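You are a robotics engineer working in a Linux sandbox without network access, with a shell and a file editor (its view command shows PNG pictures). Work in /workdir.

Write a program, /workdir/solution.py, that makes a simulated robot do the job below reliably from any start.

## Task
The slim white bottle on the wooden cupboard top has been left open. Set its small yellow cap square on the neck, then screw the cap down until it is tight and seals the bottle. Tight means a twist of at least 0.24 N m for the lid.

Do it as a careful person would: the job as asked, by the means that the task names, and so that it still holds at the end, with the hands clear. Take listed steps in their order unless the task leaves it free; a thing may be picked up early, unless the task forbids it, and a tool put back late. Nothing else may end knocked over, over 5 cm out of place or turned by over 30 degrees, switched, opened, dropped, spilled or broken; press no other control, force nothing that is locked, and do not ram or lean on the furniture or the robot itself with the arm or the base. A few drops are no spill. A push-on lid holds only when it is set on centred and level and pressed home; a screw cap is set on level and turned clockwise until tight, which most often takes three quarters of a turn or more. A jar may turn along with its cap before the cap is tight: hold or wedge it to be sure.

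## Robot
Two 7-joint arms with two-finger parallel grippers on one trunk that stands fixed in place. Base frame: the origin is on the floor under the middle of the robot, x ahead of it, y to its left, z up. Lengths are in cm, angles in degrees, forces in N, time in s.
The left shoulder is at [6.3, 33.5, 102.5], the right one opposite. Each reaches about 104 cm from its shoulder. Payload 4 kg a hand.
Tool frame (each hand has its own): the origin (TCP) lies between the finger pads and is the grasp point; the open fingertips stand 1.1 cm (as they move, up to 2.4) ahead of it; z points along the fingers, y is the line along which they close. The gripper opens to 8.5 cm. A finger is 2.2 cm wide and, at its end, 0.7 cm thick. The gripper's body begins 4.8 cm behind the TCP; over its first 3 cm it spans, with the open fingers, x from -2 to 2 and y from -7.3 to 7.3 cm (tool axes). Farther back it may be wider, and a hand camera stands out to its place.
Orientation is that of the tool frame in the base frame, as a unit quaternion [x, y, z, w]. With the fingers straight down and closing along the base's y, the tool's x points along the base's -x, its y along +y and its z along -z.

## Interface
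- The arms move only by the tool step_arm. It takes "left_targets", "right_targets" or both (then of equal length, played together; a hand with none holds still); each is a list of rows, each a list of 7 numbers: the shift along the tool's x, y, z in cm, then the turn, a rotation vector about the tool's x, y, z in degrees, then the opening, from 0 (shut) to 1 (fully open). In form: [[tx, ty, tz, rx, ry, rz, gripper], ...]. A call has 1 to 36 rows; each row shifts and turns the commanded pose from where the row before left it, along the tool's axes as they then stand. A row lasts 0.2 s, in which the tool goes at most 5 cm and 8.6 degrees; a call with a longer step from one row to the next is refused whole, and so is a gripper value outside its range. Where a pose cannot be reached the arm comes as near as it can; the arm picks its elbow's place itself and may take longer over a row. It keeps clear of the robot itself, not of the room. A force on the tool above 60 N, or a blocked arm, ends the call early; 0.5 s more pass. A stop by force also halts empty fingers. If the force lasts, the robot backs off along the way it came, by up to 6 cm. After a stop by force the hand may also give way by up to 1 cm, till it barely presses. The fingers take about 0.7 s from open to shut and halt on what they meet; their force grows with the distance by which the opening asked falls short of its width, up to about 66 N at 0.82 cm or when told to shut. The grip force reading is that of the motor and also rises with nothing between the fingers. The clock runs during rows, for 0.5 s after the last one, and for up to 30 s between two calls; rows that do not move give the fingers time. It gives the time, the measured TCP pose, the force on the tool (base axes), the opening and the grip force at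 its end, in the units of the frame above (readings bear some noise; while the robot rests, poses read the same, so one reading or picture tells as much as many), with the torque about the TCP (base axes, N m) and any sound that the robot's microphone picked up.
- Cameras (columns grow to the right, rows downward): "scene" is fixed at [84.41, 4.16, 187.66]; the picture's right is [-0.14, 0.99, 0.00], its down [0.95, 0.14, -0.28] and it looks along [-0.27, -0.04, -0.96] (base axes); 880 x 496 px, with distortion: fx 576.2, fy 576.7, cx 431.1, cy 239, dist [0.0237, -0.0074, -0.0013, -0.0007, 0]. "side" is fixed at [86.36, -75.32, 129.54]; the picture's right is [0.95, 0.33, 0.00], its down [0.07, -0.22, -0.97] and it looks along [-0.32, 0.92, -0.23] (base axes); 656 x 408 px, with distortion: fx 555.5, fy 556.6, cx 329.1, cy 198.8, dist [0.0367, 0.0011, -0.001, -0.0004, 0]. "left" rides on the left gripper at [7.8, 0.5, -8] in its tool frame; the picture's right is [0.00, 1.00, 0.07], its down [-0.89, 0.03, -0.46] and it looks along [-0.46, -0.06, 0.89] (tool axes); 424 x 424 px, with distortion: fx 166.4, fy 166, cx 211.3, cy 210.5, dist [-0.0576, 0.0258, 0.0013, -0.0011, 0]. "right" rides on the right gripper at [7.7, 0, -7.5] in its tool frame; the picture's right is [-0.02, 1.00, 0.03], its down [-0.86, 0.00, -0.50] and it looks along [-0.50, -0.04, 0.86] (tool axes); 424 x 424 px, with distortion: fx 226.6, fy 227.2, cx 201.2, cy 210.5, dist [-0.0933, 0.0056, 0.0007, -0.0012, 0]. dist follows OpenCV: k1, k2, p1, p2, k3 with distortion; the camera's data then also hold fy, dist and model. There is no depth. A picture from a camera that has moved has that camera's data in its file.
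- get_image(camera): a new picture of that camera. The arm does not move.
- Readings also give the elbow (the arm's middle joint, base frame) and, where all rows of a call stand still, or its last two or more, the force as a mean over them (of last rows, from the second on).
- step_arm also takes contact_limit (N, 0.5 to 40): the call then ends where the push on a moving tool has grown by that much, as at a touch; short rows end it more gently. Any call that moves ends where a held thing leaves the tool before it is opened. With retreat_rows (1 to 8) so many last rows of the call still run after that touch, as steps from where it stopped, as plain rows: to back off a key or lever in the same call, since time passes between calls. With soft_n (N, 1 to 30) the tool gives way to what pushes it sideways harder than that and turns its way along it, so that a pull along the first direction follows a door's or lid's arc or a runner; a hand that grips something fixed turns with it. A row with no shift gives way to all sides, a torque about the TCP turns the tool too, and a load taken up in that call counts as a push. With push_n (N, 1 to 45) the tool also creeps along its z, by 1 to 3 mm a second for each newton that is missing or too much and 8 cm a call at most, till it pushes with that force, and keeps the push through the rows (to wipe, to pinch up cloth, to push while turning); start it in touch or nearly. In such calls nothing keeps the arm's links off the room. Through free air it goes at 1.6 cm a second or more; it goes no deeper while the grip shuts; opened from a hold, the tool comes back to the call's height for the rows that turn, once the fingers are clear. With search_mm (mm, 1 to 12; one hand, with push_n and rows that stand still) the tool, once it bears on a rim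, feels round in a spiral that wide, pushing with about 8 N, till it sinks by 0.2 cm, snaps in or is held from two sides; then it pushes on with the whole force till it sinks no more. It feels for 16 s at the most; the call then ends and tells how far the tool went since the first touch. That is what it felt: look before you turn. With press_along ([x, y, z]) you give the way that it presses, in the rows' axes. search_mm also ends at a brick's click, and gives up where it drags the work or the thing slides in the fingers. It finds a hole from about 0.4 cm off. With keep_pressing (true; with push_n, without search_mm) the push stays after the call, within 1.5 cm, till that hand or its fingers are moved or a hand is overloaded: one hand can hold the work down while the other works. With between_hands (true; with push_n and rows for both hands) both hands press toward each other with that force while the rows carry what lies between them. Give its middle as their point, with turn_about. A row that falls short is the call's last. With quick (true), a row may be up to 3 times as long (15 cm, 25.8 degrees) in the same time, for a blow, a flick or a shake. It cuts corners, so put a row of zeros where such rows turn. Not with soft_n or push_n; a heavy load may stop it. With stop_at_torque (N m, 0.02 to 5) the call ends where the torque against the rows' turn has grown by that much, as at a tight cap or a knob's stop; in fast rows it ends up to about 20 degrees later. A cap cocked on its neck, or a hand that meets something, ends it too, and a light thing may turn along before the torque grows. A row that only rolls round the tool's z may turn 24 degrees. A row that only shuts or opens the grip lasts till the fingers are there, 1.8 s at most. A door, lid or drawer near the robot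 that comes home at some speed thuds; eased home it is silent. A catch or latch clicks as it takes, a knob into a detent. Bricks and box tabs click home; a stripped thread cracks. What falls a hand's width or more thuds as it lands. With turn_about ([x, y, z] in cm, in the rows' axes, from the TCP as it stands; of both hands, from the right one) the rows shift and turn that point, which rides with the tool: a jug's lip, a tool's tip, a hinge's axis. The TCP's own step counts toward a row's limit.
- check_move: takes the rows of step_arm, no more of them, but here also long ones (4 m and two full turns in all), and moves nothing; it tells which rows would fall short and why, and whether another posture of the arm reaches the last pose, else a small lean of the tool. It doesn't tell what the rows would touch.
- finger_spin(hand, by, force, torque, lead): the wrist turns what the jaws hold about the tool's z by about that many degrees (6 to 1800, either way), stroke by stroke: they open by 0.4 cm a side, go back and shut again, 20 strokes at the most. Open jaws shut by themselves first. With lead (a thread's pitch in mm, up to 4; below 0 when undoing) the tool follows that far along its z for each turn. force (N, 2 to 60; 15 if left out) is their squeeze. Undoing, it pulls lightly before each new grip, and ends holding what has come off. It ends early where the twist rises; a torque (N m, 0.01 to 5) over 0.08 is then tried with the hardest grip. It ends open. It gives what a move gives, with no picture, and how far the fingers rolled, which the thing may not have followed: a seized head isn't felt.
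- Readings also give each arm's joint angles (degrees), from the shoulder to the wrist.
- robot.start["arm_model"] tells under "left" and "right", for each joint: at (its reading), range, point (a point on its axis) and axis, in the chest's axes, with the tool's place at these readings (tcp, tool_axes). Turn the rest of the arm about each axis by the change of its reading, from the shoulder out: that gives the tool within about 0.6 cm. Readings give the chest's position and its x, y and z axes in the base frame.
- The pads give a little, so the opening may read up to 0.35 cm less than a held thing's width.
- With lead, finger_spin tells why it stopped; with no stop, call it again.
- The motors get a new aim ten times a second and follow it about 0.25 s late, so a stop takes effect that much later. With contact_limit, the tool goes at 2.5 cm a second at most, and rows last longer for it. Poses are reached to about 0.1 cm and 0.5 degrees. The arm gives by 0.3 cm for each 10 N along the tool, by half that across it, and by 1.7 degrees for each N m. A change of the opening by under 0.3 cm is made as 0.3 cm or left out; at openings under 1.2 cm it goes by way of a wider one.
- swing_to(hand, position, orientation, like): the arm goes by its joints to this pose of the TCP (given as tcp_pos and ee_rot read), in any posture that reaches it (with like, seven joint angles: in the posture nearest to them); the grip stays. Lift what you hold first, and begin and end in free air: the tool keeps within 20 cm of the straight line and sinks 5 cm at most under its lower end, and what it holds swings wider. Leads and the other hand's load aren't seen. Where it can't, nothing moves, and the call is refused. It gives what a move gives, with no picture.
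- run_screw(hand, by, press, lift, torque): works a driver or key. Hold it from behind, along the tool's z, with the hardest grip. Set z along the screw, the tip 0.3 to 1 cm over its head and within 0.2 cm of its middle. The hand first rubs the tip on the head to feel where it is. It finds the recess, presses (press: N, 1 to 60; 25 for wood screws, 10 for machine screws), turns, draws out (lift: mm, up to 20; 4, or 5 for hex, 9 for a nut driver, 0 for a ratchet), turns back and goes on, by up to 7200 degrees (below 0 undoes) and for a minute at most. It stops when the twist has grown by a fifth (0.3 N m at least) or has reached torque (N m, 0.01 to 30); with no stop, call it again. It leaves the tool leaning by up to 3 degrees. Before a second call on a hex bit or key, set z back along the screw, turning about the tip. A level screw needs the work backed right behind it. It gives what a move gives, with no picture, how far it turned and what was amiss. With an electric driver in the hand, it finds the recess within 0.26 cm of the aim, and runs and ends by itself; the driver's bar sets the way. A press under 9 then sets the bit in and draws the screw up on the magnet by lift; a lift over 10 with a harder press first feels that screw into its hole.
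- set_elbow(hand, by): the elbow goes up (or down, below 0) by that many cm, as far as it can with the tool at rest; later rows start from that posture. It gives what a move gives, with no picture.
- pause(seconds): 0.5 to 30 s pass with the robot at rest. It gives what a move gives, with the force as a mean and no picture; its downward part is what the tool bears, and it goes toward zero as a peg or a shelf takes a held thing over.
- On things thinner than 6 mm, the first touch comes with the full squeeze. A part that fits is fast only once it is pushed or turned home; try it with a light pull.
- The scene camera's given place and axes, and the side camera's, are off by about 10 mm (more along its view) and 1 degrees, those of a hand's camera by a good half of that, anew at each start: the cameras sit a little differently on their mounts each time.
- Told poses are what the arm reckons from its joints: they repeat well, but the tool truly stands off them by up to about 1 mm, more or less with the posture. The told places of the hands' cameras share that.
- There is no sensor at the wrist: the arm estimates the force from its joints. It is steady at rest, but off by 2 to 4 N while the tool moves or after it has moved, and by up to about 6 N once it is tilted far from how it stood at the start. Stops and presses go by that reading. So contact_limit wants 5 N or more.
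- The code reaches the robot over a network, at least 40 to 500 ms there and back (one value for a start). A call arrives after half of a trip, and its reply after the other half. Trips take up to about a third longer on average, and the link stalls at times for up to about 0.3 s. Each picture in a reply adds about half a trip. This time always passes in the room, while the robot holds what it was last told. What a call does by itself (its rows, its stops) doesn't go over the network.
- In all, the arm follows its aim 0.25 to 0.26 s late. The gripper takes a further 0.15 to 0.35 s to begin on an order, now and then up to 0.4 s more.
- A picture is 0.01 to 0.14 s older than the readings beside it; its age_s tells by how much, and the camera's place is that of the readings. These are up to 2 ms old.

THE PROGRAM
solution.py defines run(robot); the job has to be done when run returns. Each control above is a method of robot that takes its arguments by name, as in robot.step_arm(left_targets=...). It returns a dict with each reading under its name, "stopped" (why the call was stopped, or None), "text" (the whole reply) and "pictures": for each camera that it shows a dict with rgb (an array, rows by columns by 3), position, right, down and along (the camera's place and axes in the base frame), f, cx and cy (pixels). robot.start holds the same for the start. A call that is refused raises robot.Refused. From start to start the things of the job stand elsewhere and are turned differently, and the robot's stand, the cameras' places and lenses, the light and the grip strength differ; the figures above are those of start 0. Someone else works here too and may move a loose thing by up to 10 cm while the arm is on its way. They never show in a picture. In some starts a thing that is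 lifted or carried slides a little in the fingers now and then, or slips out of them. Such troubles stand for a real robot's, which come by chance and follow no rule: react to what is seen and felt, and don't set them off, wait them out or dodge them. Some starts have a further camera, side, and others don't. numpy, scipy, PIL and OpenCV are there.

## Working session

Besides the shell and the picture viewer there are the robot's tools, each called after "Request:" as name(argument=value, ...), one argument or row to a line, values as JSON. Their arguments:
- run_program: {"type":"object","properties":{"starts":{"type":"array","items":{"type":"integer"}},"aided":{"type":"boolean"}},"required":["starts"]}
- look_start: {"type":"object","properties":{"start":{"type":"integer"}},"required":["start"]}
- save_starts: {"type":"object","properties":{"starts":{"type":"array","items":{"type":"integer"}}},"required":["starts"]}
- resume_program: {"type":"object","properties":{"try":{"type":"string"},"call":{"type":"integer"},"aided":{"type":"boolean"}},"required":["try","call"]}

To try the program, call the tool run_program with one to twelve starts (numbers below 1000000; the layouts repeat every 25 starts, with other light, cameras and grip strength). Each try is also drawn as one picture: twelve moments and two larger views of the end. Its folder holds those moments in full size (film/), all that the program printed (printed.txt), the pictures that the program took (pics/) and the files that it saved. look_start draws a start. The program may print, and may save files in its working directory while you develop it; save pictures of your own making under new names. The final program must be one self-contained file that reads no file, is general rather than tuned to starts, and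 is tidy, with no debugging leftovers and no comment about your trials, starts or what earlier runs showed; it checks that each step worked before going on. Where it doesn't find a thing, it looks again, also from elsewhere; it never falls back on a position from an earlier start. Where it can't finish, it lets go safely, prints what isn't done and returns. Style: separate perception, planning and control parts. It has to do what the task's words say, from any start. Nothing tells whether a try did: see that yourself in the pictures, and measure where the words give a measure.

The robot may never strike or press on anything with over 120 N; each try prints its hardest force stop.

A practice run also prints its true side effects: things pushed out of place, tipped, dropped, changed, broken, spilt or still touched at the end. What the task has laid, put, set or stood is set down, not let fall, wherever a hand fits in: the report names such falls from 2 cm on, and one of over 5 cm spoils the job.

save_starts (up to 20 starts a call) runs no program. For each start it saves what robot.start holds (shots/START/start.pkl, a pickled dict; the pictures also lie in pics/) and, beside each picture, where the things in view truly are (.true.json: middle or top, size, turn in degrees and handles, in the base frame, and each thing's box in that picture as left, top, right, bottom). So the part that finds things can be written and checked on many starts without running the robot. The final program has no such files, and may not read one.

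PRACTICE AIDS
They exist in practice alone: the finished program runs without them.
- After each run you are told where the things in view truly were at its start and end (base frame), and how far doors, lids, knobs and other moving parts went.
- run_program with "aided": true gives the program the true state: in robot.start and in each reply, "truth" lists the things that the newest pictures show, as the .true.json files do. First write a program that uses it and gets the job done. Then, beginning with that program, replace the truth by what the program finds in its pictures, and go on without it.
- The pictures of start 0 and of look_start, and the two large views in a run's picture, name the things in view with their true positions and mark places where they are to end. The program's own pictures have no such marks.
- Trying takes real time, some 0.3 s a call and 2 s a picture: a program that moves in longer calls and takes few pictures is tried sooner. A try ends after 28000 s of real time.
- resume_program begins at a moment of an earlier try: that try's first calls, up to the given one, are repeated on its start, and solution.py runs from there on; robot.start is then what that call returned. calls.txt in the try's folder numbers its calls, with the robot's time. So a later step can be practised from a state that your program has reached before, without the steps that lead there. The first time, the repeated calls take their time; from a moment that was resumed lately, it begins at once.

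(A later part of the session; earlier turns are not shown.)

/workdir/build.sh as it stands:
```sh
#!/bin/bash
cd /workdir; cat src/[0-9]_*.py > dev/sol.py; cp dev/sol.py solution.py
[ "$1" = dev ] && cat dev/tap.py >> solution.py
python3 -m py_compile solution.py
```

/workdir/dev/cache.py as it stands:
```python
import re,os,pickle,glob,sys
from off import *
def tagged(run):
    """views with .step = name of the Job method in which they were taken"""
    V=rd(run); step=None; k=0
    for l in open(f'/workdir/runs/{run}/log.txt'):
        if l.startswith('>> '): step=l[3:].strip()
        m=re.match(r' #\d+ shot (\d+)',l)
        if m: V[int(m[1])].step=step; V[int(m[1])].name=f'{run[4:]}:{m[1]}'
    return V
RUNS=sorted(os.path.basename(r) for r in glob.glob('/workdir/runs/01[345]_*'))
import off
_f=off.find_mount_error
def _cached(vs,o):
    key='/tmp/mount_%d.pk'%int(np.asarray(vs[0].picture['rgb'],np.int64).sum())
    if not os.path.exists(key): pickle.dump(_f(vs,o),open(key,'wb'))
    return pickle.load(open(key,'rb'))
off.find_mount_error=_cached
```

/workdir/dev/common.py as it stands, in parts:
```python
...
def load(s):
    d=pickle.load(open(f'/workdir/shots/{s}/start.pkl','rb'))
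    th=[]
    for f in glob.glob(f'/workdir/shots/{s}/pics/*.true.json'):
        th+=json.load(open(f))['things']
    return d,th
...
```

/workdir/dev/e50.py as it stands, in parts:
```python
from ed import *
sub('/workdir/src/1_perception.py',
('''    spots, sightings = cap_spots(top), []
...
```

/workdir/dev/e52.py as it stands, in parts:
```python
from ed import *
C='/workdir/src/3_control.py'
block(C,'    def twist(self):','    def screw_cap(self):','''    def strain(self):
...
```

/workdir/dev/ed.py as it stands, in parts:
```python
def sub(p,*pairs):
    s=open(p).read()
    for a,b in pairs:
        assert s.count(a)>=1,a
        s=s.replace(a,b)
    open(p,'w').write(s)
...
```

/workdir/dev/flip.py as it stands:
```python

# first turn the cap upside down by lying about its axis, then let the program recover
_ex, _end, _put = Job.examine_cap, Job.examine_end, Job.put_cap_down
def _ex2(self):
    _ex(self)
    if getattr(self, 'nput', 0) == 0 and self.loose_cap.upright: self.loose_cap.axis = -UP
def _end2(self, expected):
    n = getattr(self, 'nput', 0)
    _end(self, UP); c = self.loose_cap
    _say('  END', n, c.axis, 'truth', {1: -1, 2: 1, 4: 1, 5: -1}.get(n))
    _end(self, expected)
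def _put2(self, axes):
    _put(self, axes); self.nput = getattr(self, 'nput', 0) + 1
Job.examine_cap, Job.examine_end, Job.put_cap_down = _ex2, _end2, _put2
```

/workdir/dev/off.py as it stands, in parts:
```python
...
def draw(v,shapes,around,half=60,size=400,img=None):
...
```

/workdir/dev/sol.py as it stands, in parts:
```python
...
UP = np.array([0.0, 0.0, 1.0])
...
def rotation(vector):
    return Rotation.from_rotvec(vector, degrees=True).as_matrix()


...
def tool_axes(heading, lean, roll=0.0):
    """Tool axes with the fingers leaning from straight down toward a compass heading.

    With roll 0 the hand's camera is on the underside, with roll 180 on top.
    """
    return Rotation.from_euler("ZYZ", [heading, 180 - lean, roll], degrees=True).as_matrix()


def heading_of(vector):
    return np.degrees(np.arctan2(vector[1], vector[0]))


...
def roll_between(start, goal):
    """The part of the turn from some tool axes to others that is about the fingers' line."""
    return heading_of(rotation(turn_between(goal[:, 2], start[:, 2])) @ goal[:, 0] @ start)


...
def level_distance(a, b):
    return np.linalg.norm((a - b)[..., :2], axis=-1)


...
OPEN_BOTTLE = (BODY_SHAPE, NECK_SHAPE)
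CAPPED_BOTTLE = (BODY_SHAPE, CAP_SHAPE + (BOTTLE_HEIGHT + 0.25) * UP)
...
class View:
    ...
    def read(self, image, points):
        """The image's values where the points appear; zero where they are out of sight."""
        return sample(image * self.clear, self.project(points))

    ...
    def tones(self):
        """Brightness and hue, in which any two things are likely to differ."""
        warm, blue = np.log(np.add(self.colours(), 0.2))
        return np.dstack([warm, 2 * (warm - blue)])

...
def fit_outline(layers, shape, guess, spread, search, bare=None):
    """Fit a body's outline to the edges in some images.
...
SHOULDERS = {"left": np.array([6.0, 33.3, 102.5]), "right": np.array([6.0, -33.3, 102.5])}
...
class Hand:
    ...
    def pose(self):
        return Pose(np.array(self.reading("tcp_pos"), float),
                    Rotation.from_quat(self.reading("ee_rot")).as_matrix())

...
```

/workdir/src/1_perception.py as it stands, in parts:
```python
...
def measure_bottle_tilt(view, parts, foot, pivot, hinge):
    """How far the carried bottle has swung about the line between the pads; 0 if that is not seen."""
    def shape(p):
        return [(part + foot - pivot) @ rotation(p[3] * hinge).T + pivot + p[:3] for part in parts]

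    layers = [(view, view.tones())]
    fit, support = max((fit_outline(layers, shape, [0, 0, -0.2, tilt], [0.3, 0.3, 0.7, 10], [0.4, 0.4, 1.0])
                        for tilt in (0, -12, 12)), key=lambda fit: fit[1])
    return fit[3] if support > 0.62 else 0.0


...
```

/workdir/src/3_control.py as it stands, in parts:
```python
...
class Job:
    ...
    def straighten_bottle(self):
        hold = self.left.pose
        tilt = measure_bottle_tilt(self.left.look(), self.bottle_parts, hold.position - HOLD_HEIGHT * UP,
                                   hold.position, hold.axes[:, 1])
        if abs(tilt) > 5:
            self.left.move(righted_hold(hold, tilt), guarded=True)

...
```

```bash
cd /workdir/dev && cat t13.py; cat > t32.py <<'EOF'
import glob,re,numpy as np
rows=[]
for r in sorted(glob.glob('/workdir/runs/0[34]*/log.txt')+glob.glob('/workdir/runs/029*/log.txt')):
    for k in open(r).read().split('>> straighten_bottle')[1:]:
        k=k.split('measure_bottle_tilt')[0]
        shot=re.search(r'shot (\d+)',k)[1]; tr=re.search(r"\('mic', \[[^]]*\], [-\d.]+, (\d+)",k)
        f=[(float(a.split()[-1]),float(b)) for a,b in re.findall(r'fit_outline \(\[([^]]*)\] ([\d.]+)',k)]
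        best=max(f,key=lambda x:x[1]); rows.append(best)
        if best[1]<0.72 or abs(best[0])>4.5 or (tr and int(tr[1])>4): print(r[14:-8],shot,'true',tr and tr[1],f)
print(len(rows), np.percentile([b[1] for b in rows],[1,5,25,50]))
EOF
python3 t32.py
```

```text
from cache import *
import time,copy
for r in sorted(sum((glob.glob(f'/workdir/runs/{a}*') for a in sys.argv[1:]),[])):
    r=os.path.basename(r)
    if 'measure_mouth' not in open(f'/workdir/runs/{r}/log.txt').read(): continue
    v=[v for v in tagged(r) if v.step=='sight_neck' and v.side=='left'][0]; p=v.pose; out=[]; t=time.time()
    for a,dz in ((0,0),(8,0),(-8,.5),(18,.6),(-22,0)):
        w=copy.copy(v); R=rotation(a*p.axes[:,1]); w.axes=R@v.axes; w.position=p.position+R@(v.position-p.position)-dz*UP
        out.append(measure_bottle_tilt(w,p.position-7.5*UP,p.position,p.axes[:,1]))
    print(r,np.round(out),'%.1fs'%((time.time()-t)/5))
030_start35 29 true None [(8.26, 0.75), (-24.44, 0.15), (8.29, 0.75)]
030_start35 158 true None [(4.54, 0.44), (-15.11, 0.27), (8.41, 0.79)]
031_start53 24 true None [(0.52, 0.64), (-18.7, 0.47), (3.7, 0.48)]
031_start55 12 true None [(-1.58, 0.75), (-2.38, 0.74), (6.3, 0.78)]
031_start56 12 true None [(0.46, 0.7), (0.39, 0.7), (4.57, 0.57)]
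031_start60 20 true None [(0.04, 0.66), (0.02, 0.66), (1.92, 0.6)]
031_start63 33 true None [(-6.85, 0.88), (-6.99, 0.88), (11.3, 0.6)]
033_start53 24 true 0 [(0.76, 0.59), (-0.23, 0.63), (0.6, 0.6)]
033_start60 13 true 0 [(0.37, 0.7), (0.34, 0.69), (9.71, 0.5)]
033_start60 60 true 0 [(2.18, 0.61), (0.84, 0.63), (5.17, 0.57)]
033_start60 67 true 0 [(1.25, 0.45), (-5.3, 0.51), (7.88, 0.45)]
034_start60 21 true 0 [(0.36, 0.7), (0.34, 0.7), (9.56, 0.49)]
034_start60 83 true 2 [(-2.03, 0.63), (-2.06, 0.63), (7.52, 0.51)]
034_start61 13 true 0 [(0.6, 0.71), (0.53, 0.71), (0.64, 0.69)]
042_start117 13 true None [(1.26, 0.7), (1.23, 0.71), (1.64, 0.63)]
042_start129 49 true None [(8.6, 0.66), (-5.36, 0.21), (9.15, 0.66)]
042_start129 63 true None [(-1.74, 0.71), (-1.78, 0.7), (1.41, 0.58)]
042_start208 27 true None [(-1.93, 0.69), (-1.95, 0.68), (-1.89, 0.69)]
042_start232 27 true None [(-4.21, 0.7), (-4.75, 0.7), (1.93, 0.49)]
042_start233 13 true None [(-0.14, 0.65), (-0.25, 0.65), (3.09, 0.67)]
042_start238 21 true None [(0.3, 0.71), (0.09, 0.7), (6.15, 0.58)]
042_start238 27 true None [(-5.88, 0.84), (-5.99, 0.84), (-0.67, 0.69)]
043_start101 21 true None [(1.79, 0.68), (1.76, 0.68), (3.26, 0.57)]
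043_start145 27 true None [(-1.31, 0.71), (-1.32, 0.71), (6.62, 0.32)]
043_start165 13 true None [(0.84, 0.67), (0.71, 0.69), (0.86, 0.69)]
043_start165 21 true None [(0.68, 0.7), (0.57, 0.7), (0.73, 0.69)]
043_start211 25 true None [(-0.36, 0.62), (-0.51, 0.66), (0.62, 0.63)]
043_start239 25 true None [(-9.85, 0.65), (-9.74, 0.65), (-2.05, 0.53)]
044_start104 38 true 0 [(-1.87, 0.69), (-1.79, 0.69), (-1.68, 0.62)]
044_start107 17 true 1 [(1.62, 0.64), (1.71, 0.64), (2.93, 0.65)]
044_start107 27 true 0 [(1.54, 0.7), (1.43, 0.7), (1.65, 0.7)]
044_start107 39 true 0 [(10.56, 0.41), (-12.9, 0.31), (8.21, 0.51)]
044_start112 39 true 1 [(-1.79, 0.68), (-1.86, 0.69), (-1.5, 0.69)]
045_start102 25 true None [(-1.25, 0.71), (-1.31, 0.71), (0.28, 0.59)]
045_start108 18 true None [(0.83, 0.67), (0.6, 0.67), (1.03, 0.67)]
045_start113 28 true None [(5.95, 0.48), (-1.35, 0.17), (6.29, 0.75)]
045_start114 13 true None [(-0.04, 0.7), (-0.09, 0.7), (1.43, 0.6)]
045_start114 25 true None [(-1.41, 0.64), (-1.45, 0.64), (-1.16, 0.62)]
047_start126 66 true 17 [(10.52, 0.22), (-19.09, 0.26), (16.74, 0.59)]
047_start127 13 true 0 [(0.47, 0.62), (0.36, 0.61), (14.56, 0.4)]
047_start130 13 true 0 [(0.83, 0.71), (0.79, 0.71), (2.76, 0.52)]
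276 [0.6125 0.6675 0.75   0.8   ]
```

```bash
cd /workdir/dev && cat common.py | head -20; cat > t33.py <<'EOF'
from cache import *
out=[]
for r in sorted(glob.glob('/workdir/runs/0[34]*/log.txt')):
    run=r.split('/')[-2]; L=open(r).read()
    if 'straighten' not in L: continue
    V=tagged(run)
    pos=0
    for m in re.finditer(r'>> straighten_bottle\n #\d+ shot (\d+)',L):
        v=V[int(m[1])]; v.capped='= tighten True' in L[:m.start()]; v.name=f'{run}:{m[1]}'
        nxt=re.search(r'fit_bottle \[(.*)\]',L[m.end():]); v.after=np.array(nxt[1].split(),float) if nxt else None
        v.d=None; out.append(v)
pickle.dump(out,open('/tmp/tilts.pk','wb')); print(len(out))
EOF
time python3 t33.py; cat > t34.py <<'EOF'
from cache import *
V={v.name:v for v in pickle.load(open('/tmp/tilts.pk','rb'))}
ims=[]
for n in ['047_start126:66','044_start107:39','043_start239:25','042_start238:27','045_start113:28','042_start129:49','033_start60:67','031_start55:12']:
    v=V[n]; foot=v.pose.position-7.5*UP
    im=draw(v,[(p+foot,(0,255,0)) for p in (CAPPED_BOTTLE if v.capped else OPEN_BOTTLE)],foot+7.5*UP,150,320)
    cv2.putText(im,n,(4,14),0,.5,(0,255,255)); ims.append(im)
cv2.imwrite('/tmp/tilt.png',np.vstack([np.hstack(ims[:4]),np.hstack(ims[4:])]))
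EOF
python3 t34.py
```

```text
import pickle,json,glob,os,cv2,numpy as np
def load(s):
    d=pickle.load(open(f'/workdir/shots/{s}/start.pkl','rb'))
    th=[]
    for f in glob.glob(f'/workdir/shots/{s}/pics/*.true.json'):
        th+=json.load(open(f))['things']
    return d,th
def project(p,X):
    X=np.asarray(X,float); R=np.array([p['right'],p['down'],p['along']])
    c=(X-p['position'])@R.T
    x=c[...,0]/c[...,2];y=c[...,1]/c[...,2]
    k1,k2,p1,p2,k3=p['dist'];r=x*x+y*y;g=1+k1*r+k2*r*r+k3*r**3
    return np.stack([p['f']*(x*g+2*p1*x*y+p2*(r+2*x*x))+p['cx'],p['fy']*(y*g+p1*(r+2*y*y)+2*p2*x*y)+p['cy']],-1)
def ortho(p,z,x0=40,x1=110,y0=-45,y1=55,res=.25):
    xs=np.arange(x1,x0,-res);ys=np.arange(y1,y0,-res)
    X,Y=np.meshgrid(xs,ys,indexing='ij')
    uv=project(p,np.stack([X,Y,X*0+z],-1)).astype(np.float32)
    return cv2.remap(p['rgb'],uv[...,0],uv[...,1],cv2.INTER_LINEAR)
def grid(ims,n):
    ims=list(ims)
276
real	0m32.725s
user	0m23.623s
sys	0m3.328s
```

View /tmp/tilt.png

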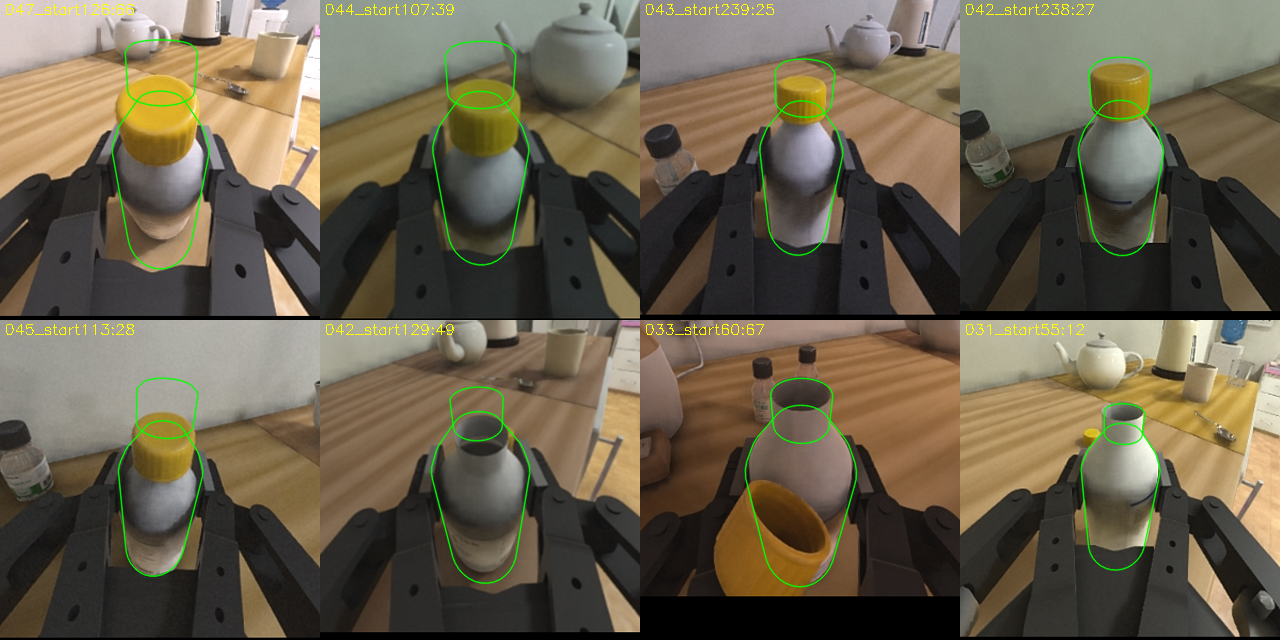

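```bash
cd /workdir/dev && nproc && cat > t35.py <<'EOF'
from cache import *
import copy,time
from multiprocessing import Pool
V=pickle.load(open('/tmp/tilts.pk','rb'))
def fits(view,parts,foot,pivot,hinge,seeds,spread,search,again):
    fwd=np.cross(hinge,UP); B=np.array([fwd,hinge,UP])
    def shape(p): return [(part+foot-pivot)@rotation(p[3]*hinge).T+pivot+p[:3]@B for part in parts]
    layers=[(view,view.tones())]
    F=[fit_outline(layers,shape,[0,0,-0.5,t],spread,search) for t in seeds]
    f,s=max(F,key=lambda f:f[1])
    if again: f,s=max([(f,s),fit_outline(layers,shape,f,spread,[0.2,0.2,0.2])],key=lambda f:f[1])
    ft=(foot-pivot)@rotation(f[3]*hinge).T+pivot+f[:3]@B
    return f,s,ft
CFG={'old':((0,-12,12),[.3,.3,.7,10],[.4,.4,1.],0),
     'A':((0,-8,8,-16,16,-24,24),[.6,.2,.7,10],[1.2,.3,1.],0),
     'B':((0,-8,8,-16,16,-24,24),[.6,.2,.7,10],[1.2,.3,1.],1)}
def job(v):
    p=v.pose; parts=CAPPED_BOTTLE if v.capped else OPEN_BOTTLE; o={}
    for k,c in CFG.items():
        f,s,ft=fits(v,parts,p.position-7.5*UP,p.position,p.axes[:,1],*c)
        o[k]=(f,s,level_distance(ft,v.after) if v.after is not None else np.nan)
    return o
if __name__=='__main__':
    R=Pool(8).map(job,V)
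    for k in CFG: print(k,'support',np.percentile([r[k][1] for r in R],[0,1,5,50]),'foot err',np.nanpercentile([r[k][2] for r in R],[50,90,99,100]))
    for v,r in zip(V,R):
        if any(abs(r[k][0][3])>5 or r[k][1]<.6 for k in CFG): print(v.name,getattr(v,'bt',{}).get('tilt'),*[f'| {k} {r[k][0]} {r[k][1]:.2f} e{r[k][2]:.1f}' for k in CFG])
EOF
OMP_NUM_THREADS=1 OPENBLAS_NUM_THREADS=1 timeout 560 python3 t35.py
```

```text
2
old support [0.52 0.6  0.67 0.8 ] foot err [0.12 0.43 1.36 2.63]
A support [0.5  0.61 0.69 0.8 ] foot err [0.11 0.44 1.26 2.61]
B support [0.51 0.61 0.69 0.8 ] foot err [0.11 0.44 1.26 2.46]
030_start35:29 None | old [-0.02  0.   -1.2   8.24] 0.75 e1.2 | A [-0.    0.   -1.17  8.34] 0.77 e1.2 | B [-0.    0.   -1.17  8.34] 0.77 e1.2
030_start35:158 None | old [ 0.29  0.04 -1.15  8.45] 0.80 e1.2 | A [ 0.29  0.04 -1.15  8.41] 0.79 e1.2 | B [ 0.29  0.04 -1.15  8.41] 0.79 e1.2
031_start55:12 None | old [-0.21 -0.07  0.19  6.17] 0.79 e1.8 | A [-0.25 -0.07  0.15  5.99] 0.79 e1.9 | B [-0.26 -0.07  0.16  6.04] 0.80 e1.9
031_start63:33 None | old [ 0.33 -0.01 -0.42 -6.85] 0.88 e1.4 | A [ 0.37 -0.01 -0.39 -6.99] 0.87 e1.4 | B [ 0.37 -0.01 -0.39 -6.99] 0.87 e1.4
033_start60:60 0 | old [-0.34  0.   -0.02  5.41] 0.62 e1.1 | A [-0.04  0.   -0.04  0.76] 0.63 e0.2 | B [-0.04  0.   -0.04  0.76] 0.63 e0.2
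033_start60:67 0 | old [-0.21 -0.   -0.09 -0.85] 0.60 e0.0 | A [-0.25  0.   -0.11 -0.98] 0.57 e0.0 | B [-0.25  0.   -0.11 -0.98] 0.57 e0.0
042_start129:49 None | old [ 0.09  0.06 -1.07  8.34] 0.69 e1.4 | A [ 0.13  0.08 -1.08  7.33] 0.68 e1.2 | B [ 0.13  0.08 -1.08  7.33] 0.68 e1.2
042_start238:27 None | old [ 0.29  0.01 -0.34 -5.88] 0.84 e1.0 | A [ 0.33  0.01 -0.32 -5.93] 0.84 e1.0 | B [ 0.33  0.01 -0.32 -5.93] 0.84 e1.0
043_start239:25 None | old [-0.42 -0.12 -1.34 -9.63] 0.66 e1.3 | A [-1.01 -0.12 -1.49 -3.77] 0.77 e0.1 | B [-1.01 -0.12 -1.49 -3.77] 0.77 e0.1
044_start107:39 0 | old [-0.11  0.06 -1.33 13.24] 0.52 e2.6 | A [-0.11  0.05 -1.34 13.11] 0.50 e2.6 | B [-0.09  0.05 -1.39 12.06] 0.51 e2.5
045_start113:28 None | old [ 0.47  0.02 -1.46  6.29] 0.75 e0.7 | A [ 0.51  0.02 -1.43  6.29] 0.77 e0.7 | B [ 0.51  0.02 -1.43  6.29] 0.77 e0.7
047_start126:66 17 | old [ 0.03 -0.06 -1.07 16.72] 0.59 e0.8 | A [ 0.03 -0.06 -1.07 16.74] 0.59 e0.8 | B [ 0.03 -0.06 -1.07 16.74] 0.59 e0.8
```

```bash
cd /workdir/dev && python3 - <<'EOF'
s=open('t35.py').read()
s=s.replace("B=np.array([fwd,hinge,UP])","B=np.eye(3)")
i=s.index('CFG='); j=s.index('def job')
s=s[:i]+"""CFG={'A':((0,-8,8,-16,16,-24,24),[.6,.6,.7,10],[1.3,1.3,1.],0)}
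"""+s[j:]
open('t35.py','w').write(s)
EOF
OMP_NUM_THREADS=1 OPENBLAS_NUM_THREADS=1 timeout 560 python3 t35.py
```

```text
A support [0.56 0.62 0.69 0.8 ] foot err [0.11 0.42 1.21 1.89]
030_start35:29 None | A [ 0.02 -0.02 -1.2   8.23] 0.75 e1.2
030_start35:158 None | A [-0.25  0.15 -1.15  8.4 ] 0.79 e1.2
030_start38:13 None | A [-0.35  0.32 -0.17 -6.32] 0.83 e0.7
031_start55:12 None | A [ 0.2  -0.16  0.17  6.26] 0.80 e1.9
031_start63:33 None | A [-0.33  0.17 -0.39 -6.99] 0.87 e1.4
033_start60:67 0 | A [ 0.22 -0.12 -0.11 -0.96] 0.56 e0.0
042_start129:49 None | A [-0.14  0.06 -1.06  7.99] 0.70 e1.3
042_start238:27 None | A [-0.29  0.14 -0.32 -5.93] 0.84 e1.0
045_start113:28 None | A [-0.46  0.21 -1.43  6.26] 0.76 e0.7
047_start126:66 17 | A [-0.01  0.13 -1.1  15.6 ] 0.58 e0.7
```

```bash
cd /workdir/dev && cat > e53.py <<'EOF'
from ed import *
sub('/workdir/src/1_perception.py',
('''    fit, support = max((fit_outline(layers, shape, [0, 0, -0.2, tilt], [0.3, 0.3, 0.7, 10], [0.4, 0.4, 1.0])
                        for tilt in (0, -12, 12)), key=lambda fit: fit[1])
    return fit[3] if support > 0.62 else 0.0
''','''    fit, support = max((fit_outline(layers, shape, [0, 0, -0.5, tilt], [0.6, 0.6, 0.7, 10], [1.3, 1.3, 1.0])
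                        for tilt in (0, -8, 8, -16, 16, -24, 24)), key=lambda fit: fit[1])
    return fit[3] if support > 0.5 else 0.0
'''))
sub('/workdir/src/3_control.py',('if abs(tilt) > 5:','if abs(tilt) > 7:'))
EOF
python3 e53.py && ../build.sh dev && cat > t36.py <<'EOF'
from cache import *
import copy,time
from multiprocessing import Pool
V=pickle.load(open('/tmp/tilts.pk','rb'))[::5]
def job(i):
    v=V[i]; p=v.pose; parts=CAPPED_BOTTLE if v.capped else OPEN_BOTTLE; rng=np.random.default_rng(i); out=[]
    base=measure_bottle_tilt(v,parts,p.position-7.5*UP,p.position,p.axes[:,1])
    for _ in range(3):
        a=rng.uniform(-30,30); d=rng.uniform(-1,1)*p.axes[:,2]-rng.uniform(0,1.3)*UP
        w=copy.copy(v); R=rotation(a*p.axes[:,1]); w.axes=R@v.axes; w.position=p.position+R@(v.position-p.position)+d
        out.append((a+base,measure_bottle_tilt(w,parts,p.position-7.5*UP,p.position,p.axes[:,1])))
    return out
if __name__=='__main__':
    t=time.time(); R=np.vstack(Pool(2).map(job,range(len(V)))); e=R[:,1]-R[:,0]
    print(len(R),np.percentile(abs(e),[50,90,99,100]),R[abs(e)>5],(time.time()-t)*2/len(V)/4)
EOF
OMP_NUM_THREADS=1 OPENBLAS_NUM_THREADS=1 timeout 560 python3 t36.py
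```

```text
168 [ 0.11  0.6   8.   26.  ] [[-22.81 -16.68]
 [-36.   -29.71]
 [ -7.     0.  ]
 [-26.     0.  ]
 [  7.7    0.  ]
 [ 16.79   8.17]
 [-29.69 -23.44]] 0.9870107003620693
```

```bash
cd /workdir && ./build.sh dev && cat dev/flip.py >> solution.py
```

```text
(no output)
```

Request:
run_program(
  starts=[126,129,63],
  aided=true,
)

```text
start 126: the program ran to its end; ended at 481 s after 222 calls; force stops 0; side effects: none; picture: runs/048_start126/film.png
truly, at the start (base frame, cm): micellar water bottle middle [60.0, 2.9, 97.8], turned 115.0 degrees; teaspoon middle [69.5, -26.4, 91.8], turned 162.0 degrees; mug middle [64.4, -42.0, 95.9], turned -63.0 degrees; lid middle [71.6, -1.7, 92.0], turned 58.0 degrees
truly, at the end (base frame, cm): micellar water bottle middle [60.0, 2.9, 97.8], turned 116.0 degrees; lid middle [60.0, 2.9, 103.9], turned -65.0 degrees; lid middle [86.5, 16.7, 98.6], turned -57.0 degrees; lid middle [87.3, 23.2, 98.6], turned -123.0 degrees; oil dropper bottle middle [86.5, 16.7, 95.1], turned -57.0 degrees; oil dropper bottle middle [87.3, 23.2, 95.1], turned -123.0 degrees; scent diffuser mist key middle [81.6, 35.9, 94.8], slid to -0.0 (shut 0.0, open 0.2); scent diffuser lid middle [89.5, 39.5, 103.9], turned to -0.0 degrees (shut 0.0, open 80.0); scent diffuser middle [87.8, 39.3, 96.3], turned -86.0 degrees; teaspoon middle [69.5, -26.4, 91.8], turned 162.0 degrees
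truly, parts that move: scent diffuser mist key slides from 0 (shut) to 2 (open) mm: -0 at the start, -0 to -0 on the way, -0 at the end; scent diffuser lid turns from 0 (shut) to 80 (open) degrees: -0 at the start, -0 to -0 on the way, -0 at the end
Trying again: a held thing left the fingers
Trying again: a held thing left the fingers
The cap is tight: 0.49 N m after 273 degrees.
Done: the bottle stands closed in its place.

start 129: the program ran to its end; ended at 601 s after 333 calls; force stops 0; side effects: none; picture: runs/048_start129/film.png
truly, at the start (base frame, cm): micellar water bottle middle [71.8, -2.4, 98.2], turned -174.0 degrees; lid middle [70.1, -9.2, 92.5], turned 43.0 degrees; mug middle [64.3, -42.1, 96.3], turned -53.0 degrees
truly, at the end (base frame, cm): micellar water bottle middle [72.4, -3.0, 98.2], turned -177.0 degrees; lid middle [72.4, -3.0, 104.3], turned -85.0 degrees; lid middle [90.1, 17.7, 99.0], turned -31.0 degrees; lid middle [91.1, 10.9, 99.0], turned -113.0 degrees; scent diffuser mist key middle [83.1, 30.7, 95.3], slid to -0.0 (shut 0.0, open 0.2); oil dropper bottle middle [90.1, 17.7, 95.6], turned -31.0 degrees; oil dropper bottle middle [91.1, 10.9, 95.6], turned -113.0 degrees; scent diffuser lid middle [91.2, 33.9, 104.4], turned to -0.0 degrees (shut 0.0, open 80.0); scent diffuser middle [89.4, 33.9, 96.8], turned -89.0 degrees; teaspoon middle [71.3, -28.8, 92.3], turned -178.0 degrees
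truly, parts that move: scent diffuser mist key slides from 0 (shut) to 2 (open) mm: -0 at the start, -0 to -0 on the way, -0 at the end; scent diffuser lid turns from 0 (shut) to 80 (open) degrees: -0 at the start, -0 to -0 on the way, -0 at the end
Trying again: a held thing left the fingers
The cap is tight: 0.46 N m after 273 degrees.
Done: the bottle stands closed in its place.

start 63: the program ran to its end; ended at 648 s after 373 calls; force stops 0; side effects: none; picture: runs/048_start63/film.png
truly, at the start (base frame, cm): micellar water bottle middle [92.3, 4.5, 97.9], turned 141.0 degrees; teaspoon middle [61.1, -27.3, 92.0], turned 174.0 degrees; lid middle [67.9, -0.4, 92.2], turned 129.0 degrees; mug middle [65.8, -36.6, 96.0], turned -107.0 degrees
truly, at the end (base frame, cm): micellar water bottle middle [92.1, 4.6, 97.9], turned 139.0 degrees; lid middle [65.7, -4.0, 92.7], turned -35.0 degrees; scent diffuser mist key middle [78.4, 34.1, 95.0], slid to -0.0 (shut 0.0, open 0.2); scent diffuser lid middle [86.6, 37.1, 104.1], turned to -0.0 degrees (shut 0.0, open 80.0); scent diffuser middle [84.8, 37.1, 96.5], turned -90.0 degrees; teaspoon middle [61.1, -27.3, 92.0], turned 174.0 degrees; lid middle [102.6, 14.4, 98.7], turned -120.0 degrees; mug middle [65.8, -36.6, 96.0], turned -107.0 degrees; lid middle [103.3, 21.0, 98.7], turned -59.0 degrees; camomile box middle [97.4, 18.8, 146.3], turned -93.0 degrees; oil dropper bottle middle [102.6, 14.4, 95.3], turned -120.0 degrees
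truly, parts that move: scent diffuser mist key slides from 0 (shut) to 2 (open) mm: -0 at the start, -0 to -0 on the way, -0 at the end; scent diffuser lid turns from 0 (shut) to 80 (open) degrees: -0 at the start, -0 to -0 on the way, -0 at the end
Trying again: a held thing left the fingers
Trying again: a held thing left the fingers
Trying again: the right hand fell short of its goal
Trying again: the right hand fell short of its goal
Trying again: the right hand fell short of its goal
Trying again: the right hand fell short of its goal
Trying again: the right hand fell short of its goal
Trying again: the right hand fell short of its goal
Trying again: the right hand fell short of its goal
Trying again: the right hand fell short of its goal
Trying again: the right hand fell short of its goal
Trying again: the right hand fell short of its goal
Trying again: the right hand fell short of its goal
Not done: the cap is not on the bottle (the right hand fell short of its goal).
```

```bash
cd /workdir && n=$(grep -n 'fell short' runs/048_start63/log.txt | head -1 | cut -d: -f1); sed -n "$((n-75)),$((n+6))p" runs/048_start63/log.txt | grep -v 'fit_outline\|closedness\|spot_cap' | sed 's/ F \[[^]]*\]//' | cut -c1-190; grep -n 'fell short' runs/048_start63/log.txt | awk '{print $3}' | sort | uniq -c; grep -h tilt runs/048*/log.txt | awk '{printf "%s ",$3}'
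```

```text
  = fit_bottle [55.1   5.01 91.29] 0.1s
>> grip_bottle
 #149 L 255.9 [55.0, 5.01, 98.82] w 8.52 0.1 q67 [-99.3, -18.6] ey 16.92
>> squeeze_bottle
 #150 L 257.5 [55.08, 5.04, 98.82] w 4.48 20.6 q67 [-99.5, -18.7] ey 17.0
 #151 L 258.8 [55.07, 5.04, 98.82] w 4.44 30.4 q67 [-99.5, -18.7] ey 17.0
>> examine_cap
  = plan_pinch Pose([65.69 -3.86 94.16] hd 11 lean 20) 0.0s
>> reach
 #152 R 261.6 [60.25, -5.01, 109.25] w 5.16 0.1 q67 [76.9, 139.4] ey -31.69
 #153 shot 47 right ('mic', [55.0, 4.8, 97.9], 115.0, 0) ('lid', [65.7, -4.0, 92.7], -35.0, 90)
 #154 R 263.4 [60.29, -4.94, 109.3] w 5.16 0.0 q67 [68.6, 75.6] ey -20.6
 #155 shot 48 right ('mic', [55.0, 4.8, 97.9], 115.0, 0) ('lid', [65.7, -4.0, 92.7], -35.0, 90)
 #156 R 265.2 [60.23, -4.95, 109.28] w 5.16 0.0 q67 [84.5, 14.6] ey -5.39
 #157 shot 49 right ('mic', [55.0, 4.8, 97.9], 115.0, 0) ('lid', [65.7, -4.0, 92.7], -35.0, 90)
 #158 R 268.4 [60.29, -5.0, 109.32] w 5.16 0.1 q67 [77.6, 139.3] ey -31.7
  = find_cap_lie Cap([65.67 -4.   92.69] [-0.56 -0.83 -0.  ]) 0.5s
>> make_room
  = plan_stand [59.   13.   91.29] 0.0s
  = plan_route ([55.1   5.01 91.29] [59.   13.   91.29]) 0.0s
  = plan_wait Pose([ 57.44  -5.55 117.29] hd 11 lean 20) 0.0s
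 #159 R 270.2 [57.36, -5.51, 117.21] w 5.16 0.1 q67 [88.4, 142.7] ey -31.09
>> carry_bottle
 #160 L 271.8 [55.05, 4.96, 100.07] w 4.44 30.3 q67 [-97.4, -19.6] ey 17.51
 #161 L 276.1 [59.05, 13.05, 100.06] w 4.44 31.0 q67 [-99.2, -21.8] ey 20.51
>> straighten_bottle
 #162 shot 50 left ('mic', [59.0, 12.8, 99.2], 123.0, 0) ('lid', [65.7, -4.0, 92.7], -35.0, 90)
  = measure_bottle_tilt 0.49 0.9s
 #163 L 279.9 [59.04, 13.04, 98.81] w 4.44 30.9 q67 [-101.0, -20.4] ey 20.41
>> regrip_bottle
>> release_bottle
 #164 L 281.5 [59.01, 13.01, 98.74] w 8.52 0.1 q67 [-100.7, -20.4] ey 20.4
>> sight_bottle
 #165 shot 51 left ('mic', [59.0, 12.8, 97.9], 124.0, 0) ('lid', [65.7, -4.0, 92.7], -35.0, 90)
  = fit_bottle [59.07 13.02 91.24] 0.1s
>> grip_bottle
 #166 L 282.7 [59.11, 13.01, 98.72] w 8.52 0.0 q67 [-101.3, -20.0] ey 20.3
>> squeeze_bottle
 #167 L 284.5 [59.1, 13.01, 98.72] w 4.48 17.7 q67 [-101.3, -20.1] ey 20.3
 #168 L 285.8 [59.09, 13.02, 98.72] w 4.44 30.7 q67 [-101.3, -20.1] ey 20.3
>> examine_end
  = plan_end_look Pose([64.55 -5.65 99.24] hd 26 lean 3) 0.0s
>> reach
 #169 R 289.2 [63.99, -5.84, 115.28] w 5.16 0.0 q67 [111.6, 175.1] ey -32.21 right hand out of reach, approached as far as the arm can: row 8 (row 8: joint 7 at its end (1 is at the shoulder
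 #170 R 290.0 [64.11, -5.88, 113.45] w 5.16 0.0 q67 [110.2, 175.0] ey -32.59 right hand out of reach, approached as far as the arm can: row 1 (row 1: joint 7 at its end (1 is at the shoulder
 #171 R 290.8 [64.14, -5.94, 112.4] w 5.16 0.0 q67 [110.2, 174.9] ey -32.59 right hand out of reach, approached as far as the arm can: row 1 (row 1: joint 7 at its end (1 is at the shoulder)
  ! reach Setback('the right hand fell short of its goal')
  ! examine_end Setback('the right hand fell short of its goal')
  ! fetch_cap Setback('the right hand fell short of its goal')
  ! close_bottle Setback('the right hand fell short of its goal')
>> close_bottle
>> clear_right_hand
 #172 R 291.7 [64.17, -5.98, 112.44] w 5.16 0.1 q67 [110.2, 175.0] ey -32.59
     12 close_bottle
     12 examine_end
     12 fetch_cap
     12 reach
      1 run
12.88 0.66 1.47 1.35 1.28 2.14 -0.69 0.89 0.15 -0.12 3.02 0.96 -0.40 0.60 3.21 -2.93 0.68 0.64 -0.69 0.81 0.49 -0.04 
```

```bash
cd /workdir/dev && cat kin.py; cat sim3.py; cat > t37.py <<'EOF'
from cache import *
rows=[]
for r in sorted(glob.glob('/workdir/runs/04[78]*')+glob.glob('/workdir/runs/03[034]*')):
    for v in tagged(r.split('/')[-1]):
        if v.side=='right' and v.step in('take_cap','sight_cap','reach'):
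            p=v.pose; sw=roll_between(tool_axes(heading_of(p.position-SHOULDERS['right']),0),p.axes)
            rows.append((sw,v.d['right_joint angles'][6],*p.position,np.degrees(np.arccos(-p.axes[2,2]))))
R=np.array(rows); R=R[R[:,0].argsort()]; R=R[(R[:,0]>-90)&(R[:,0]<25)]
print(len(R),np.percentile(R[:,0]+R[:,1],[0,10,50,90,100])); print(R[R[:,1]>150].round()[::2][:30])
EOF
python3 t37.py
```

```text
import numpy as np
from scipy.spatial.transform import Rotation as Rot
def rot(a,t):
    x,y,z=a;K=np.array([[0,-z,y],[z,0,-x],[-y,x,0]]);return np.eye(3)+np.sin(t)*K+(1-np.cos(t))*K@K
class Kin:
    def __init__(s,start,h):
        m=start['arm_model'][h]; c=np.array(start['chest position']); A=np.array(start['chest axes']).T
        s.at=np.radians(m['at']); s.lim=np.radians(m['range']); s.pt=c+np.array(m['point'])@A.T; s.ax=np.array(m['axis'])@A.T; s.ax/=np.linalg.norm(s.ax,axis=1)[:,None]
        s.tcp=c+A@m['tcp']; s.R=Rot.from_matrix(A@np.array(m['tool_axes']).T).as_matrix()
    def fk(s,q):
        R=np.eye(3);t=np.zeros(3);P=[];A=[]
        for i in range(7):
            P.append(R@s.pt[i]+t);A.append(R@s.ax[i])
            R=R@rot(s.ax[i],q[i]-s.at[i]); t=P[-1]-R@s.pt[i]
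        return R@s.tcp+t,R@s.R,np.array(P),np.array(A)
    def ik(s,q,p,R,w=np.ones(7),n=20):
        q=q.copy()
        for _ in range(n):
            p0,R0,P,A=s.fk(q); e=np.r_[(p-p0)/100,Rot.from_matrix(R@R0.T).as_rotvec()]
            if np.abs(e).max()<1e-4: break
            J=np.vstack([np.cross(A,p0-P).T/100,A.T])*w
            q=np.clip(q+w*(J.T@np.linalg.solve(J@J.T+1e-4*np.eye(6),e)),s.lim[:,0],s.lim[:,1])
        return q,np.abs(e).max()
    def line(s,q,p,R,w=np.ones(7)):
        p0,R0,_,_=s.fk(q); rv=Rot.from_matrix(R0.T@R).as_rotvec(); n=int(max(np.linalg.norm(p-p0)/1.5,np.linalg.norm(rv)/.06))+1
        out=[]
        for i in range(1,n+1):
            q,e=s.ik(q,p0+(p-p0)*i/n,R0@Rot.from_rotvec(rv*i/n).as_matrix(),w); out.append((q,e))
        return out
from kin import *; from common import load; from sol import *
np.set_printoptions(precision=0,suppress=True,linewidth=200)
LO=[((50,-12,128),(5,24,0)),((55,-32,126),(22,26,32)),((60,-10,124),(5,26,0)),((50,-12,128),(5,24,0))]
for s in range(40):
  d,_=load(s); K=Kin(d,'right'); q=K.at; o=[]
  for p,a in LO:
    L=K.line(q,np.array(p,float),tool_axes(*a)); q=L[-1][0]; o+=[np.degrees(q),'!' if max(e for _,e in L)>2e-3 else '']
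  print(s,np.degrees(K.at),*o)
for s in range(40): print(s,load(s)[0]['left_joint angles'])
513 [-156.49  124.28  148.64  164.45  183.76]
[[-27. 175.  61. -19.  99.   3.]
 [  1. 152.  84.  -4.  93.  34.]
 [  3. 164.  63. -26. 108.  34.]
 [  6. 157.  69. -19.  97.   0.]
 [  7. 152.  69. -20. 108.  20.]
 [  8. 154.  69. -18.  98.   0.]
 [  8. 158.  69. -18.  98.   0.]
 [  8. 154.  69. -19.  93.   0.]
 [  8. 150.  69. -18. 104.  14.]
 [  9. 153.  69. -18. 110.  20.]
 [ 10. 155.  69. -19.  97.   0.]
 [ 16. 155.  66. -11. 109.  20.]
 [ 16. 151.  65.   0. 109.  20.]
 [ 16. 150.  70. -18. 108.  20.]
 [ 16. 152.  72. -12. 109.  20.]
 [ 16. 150.  70. -18. 108.  20.]
 [ 17. 151.  62. -11. 109.  20.]
 [ 17. 151.  64.  -9. 109.  20.]
 [ 18. 155.  65.  -9. 109.  20.]
 [ 18. 162.  65.  -8. 109.  20.]
 [ 19. 165.  62.  -8. 109.  20.]]
```

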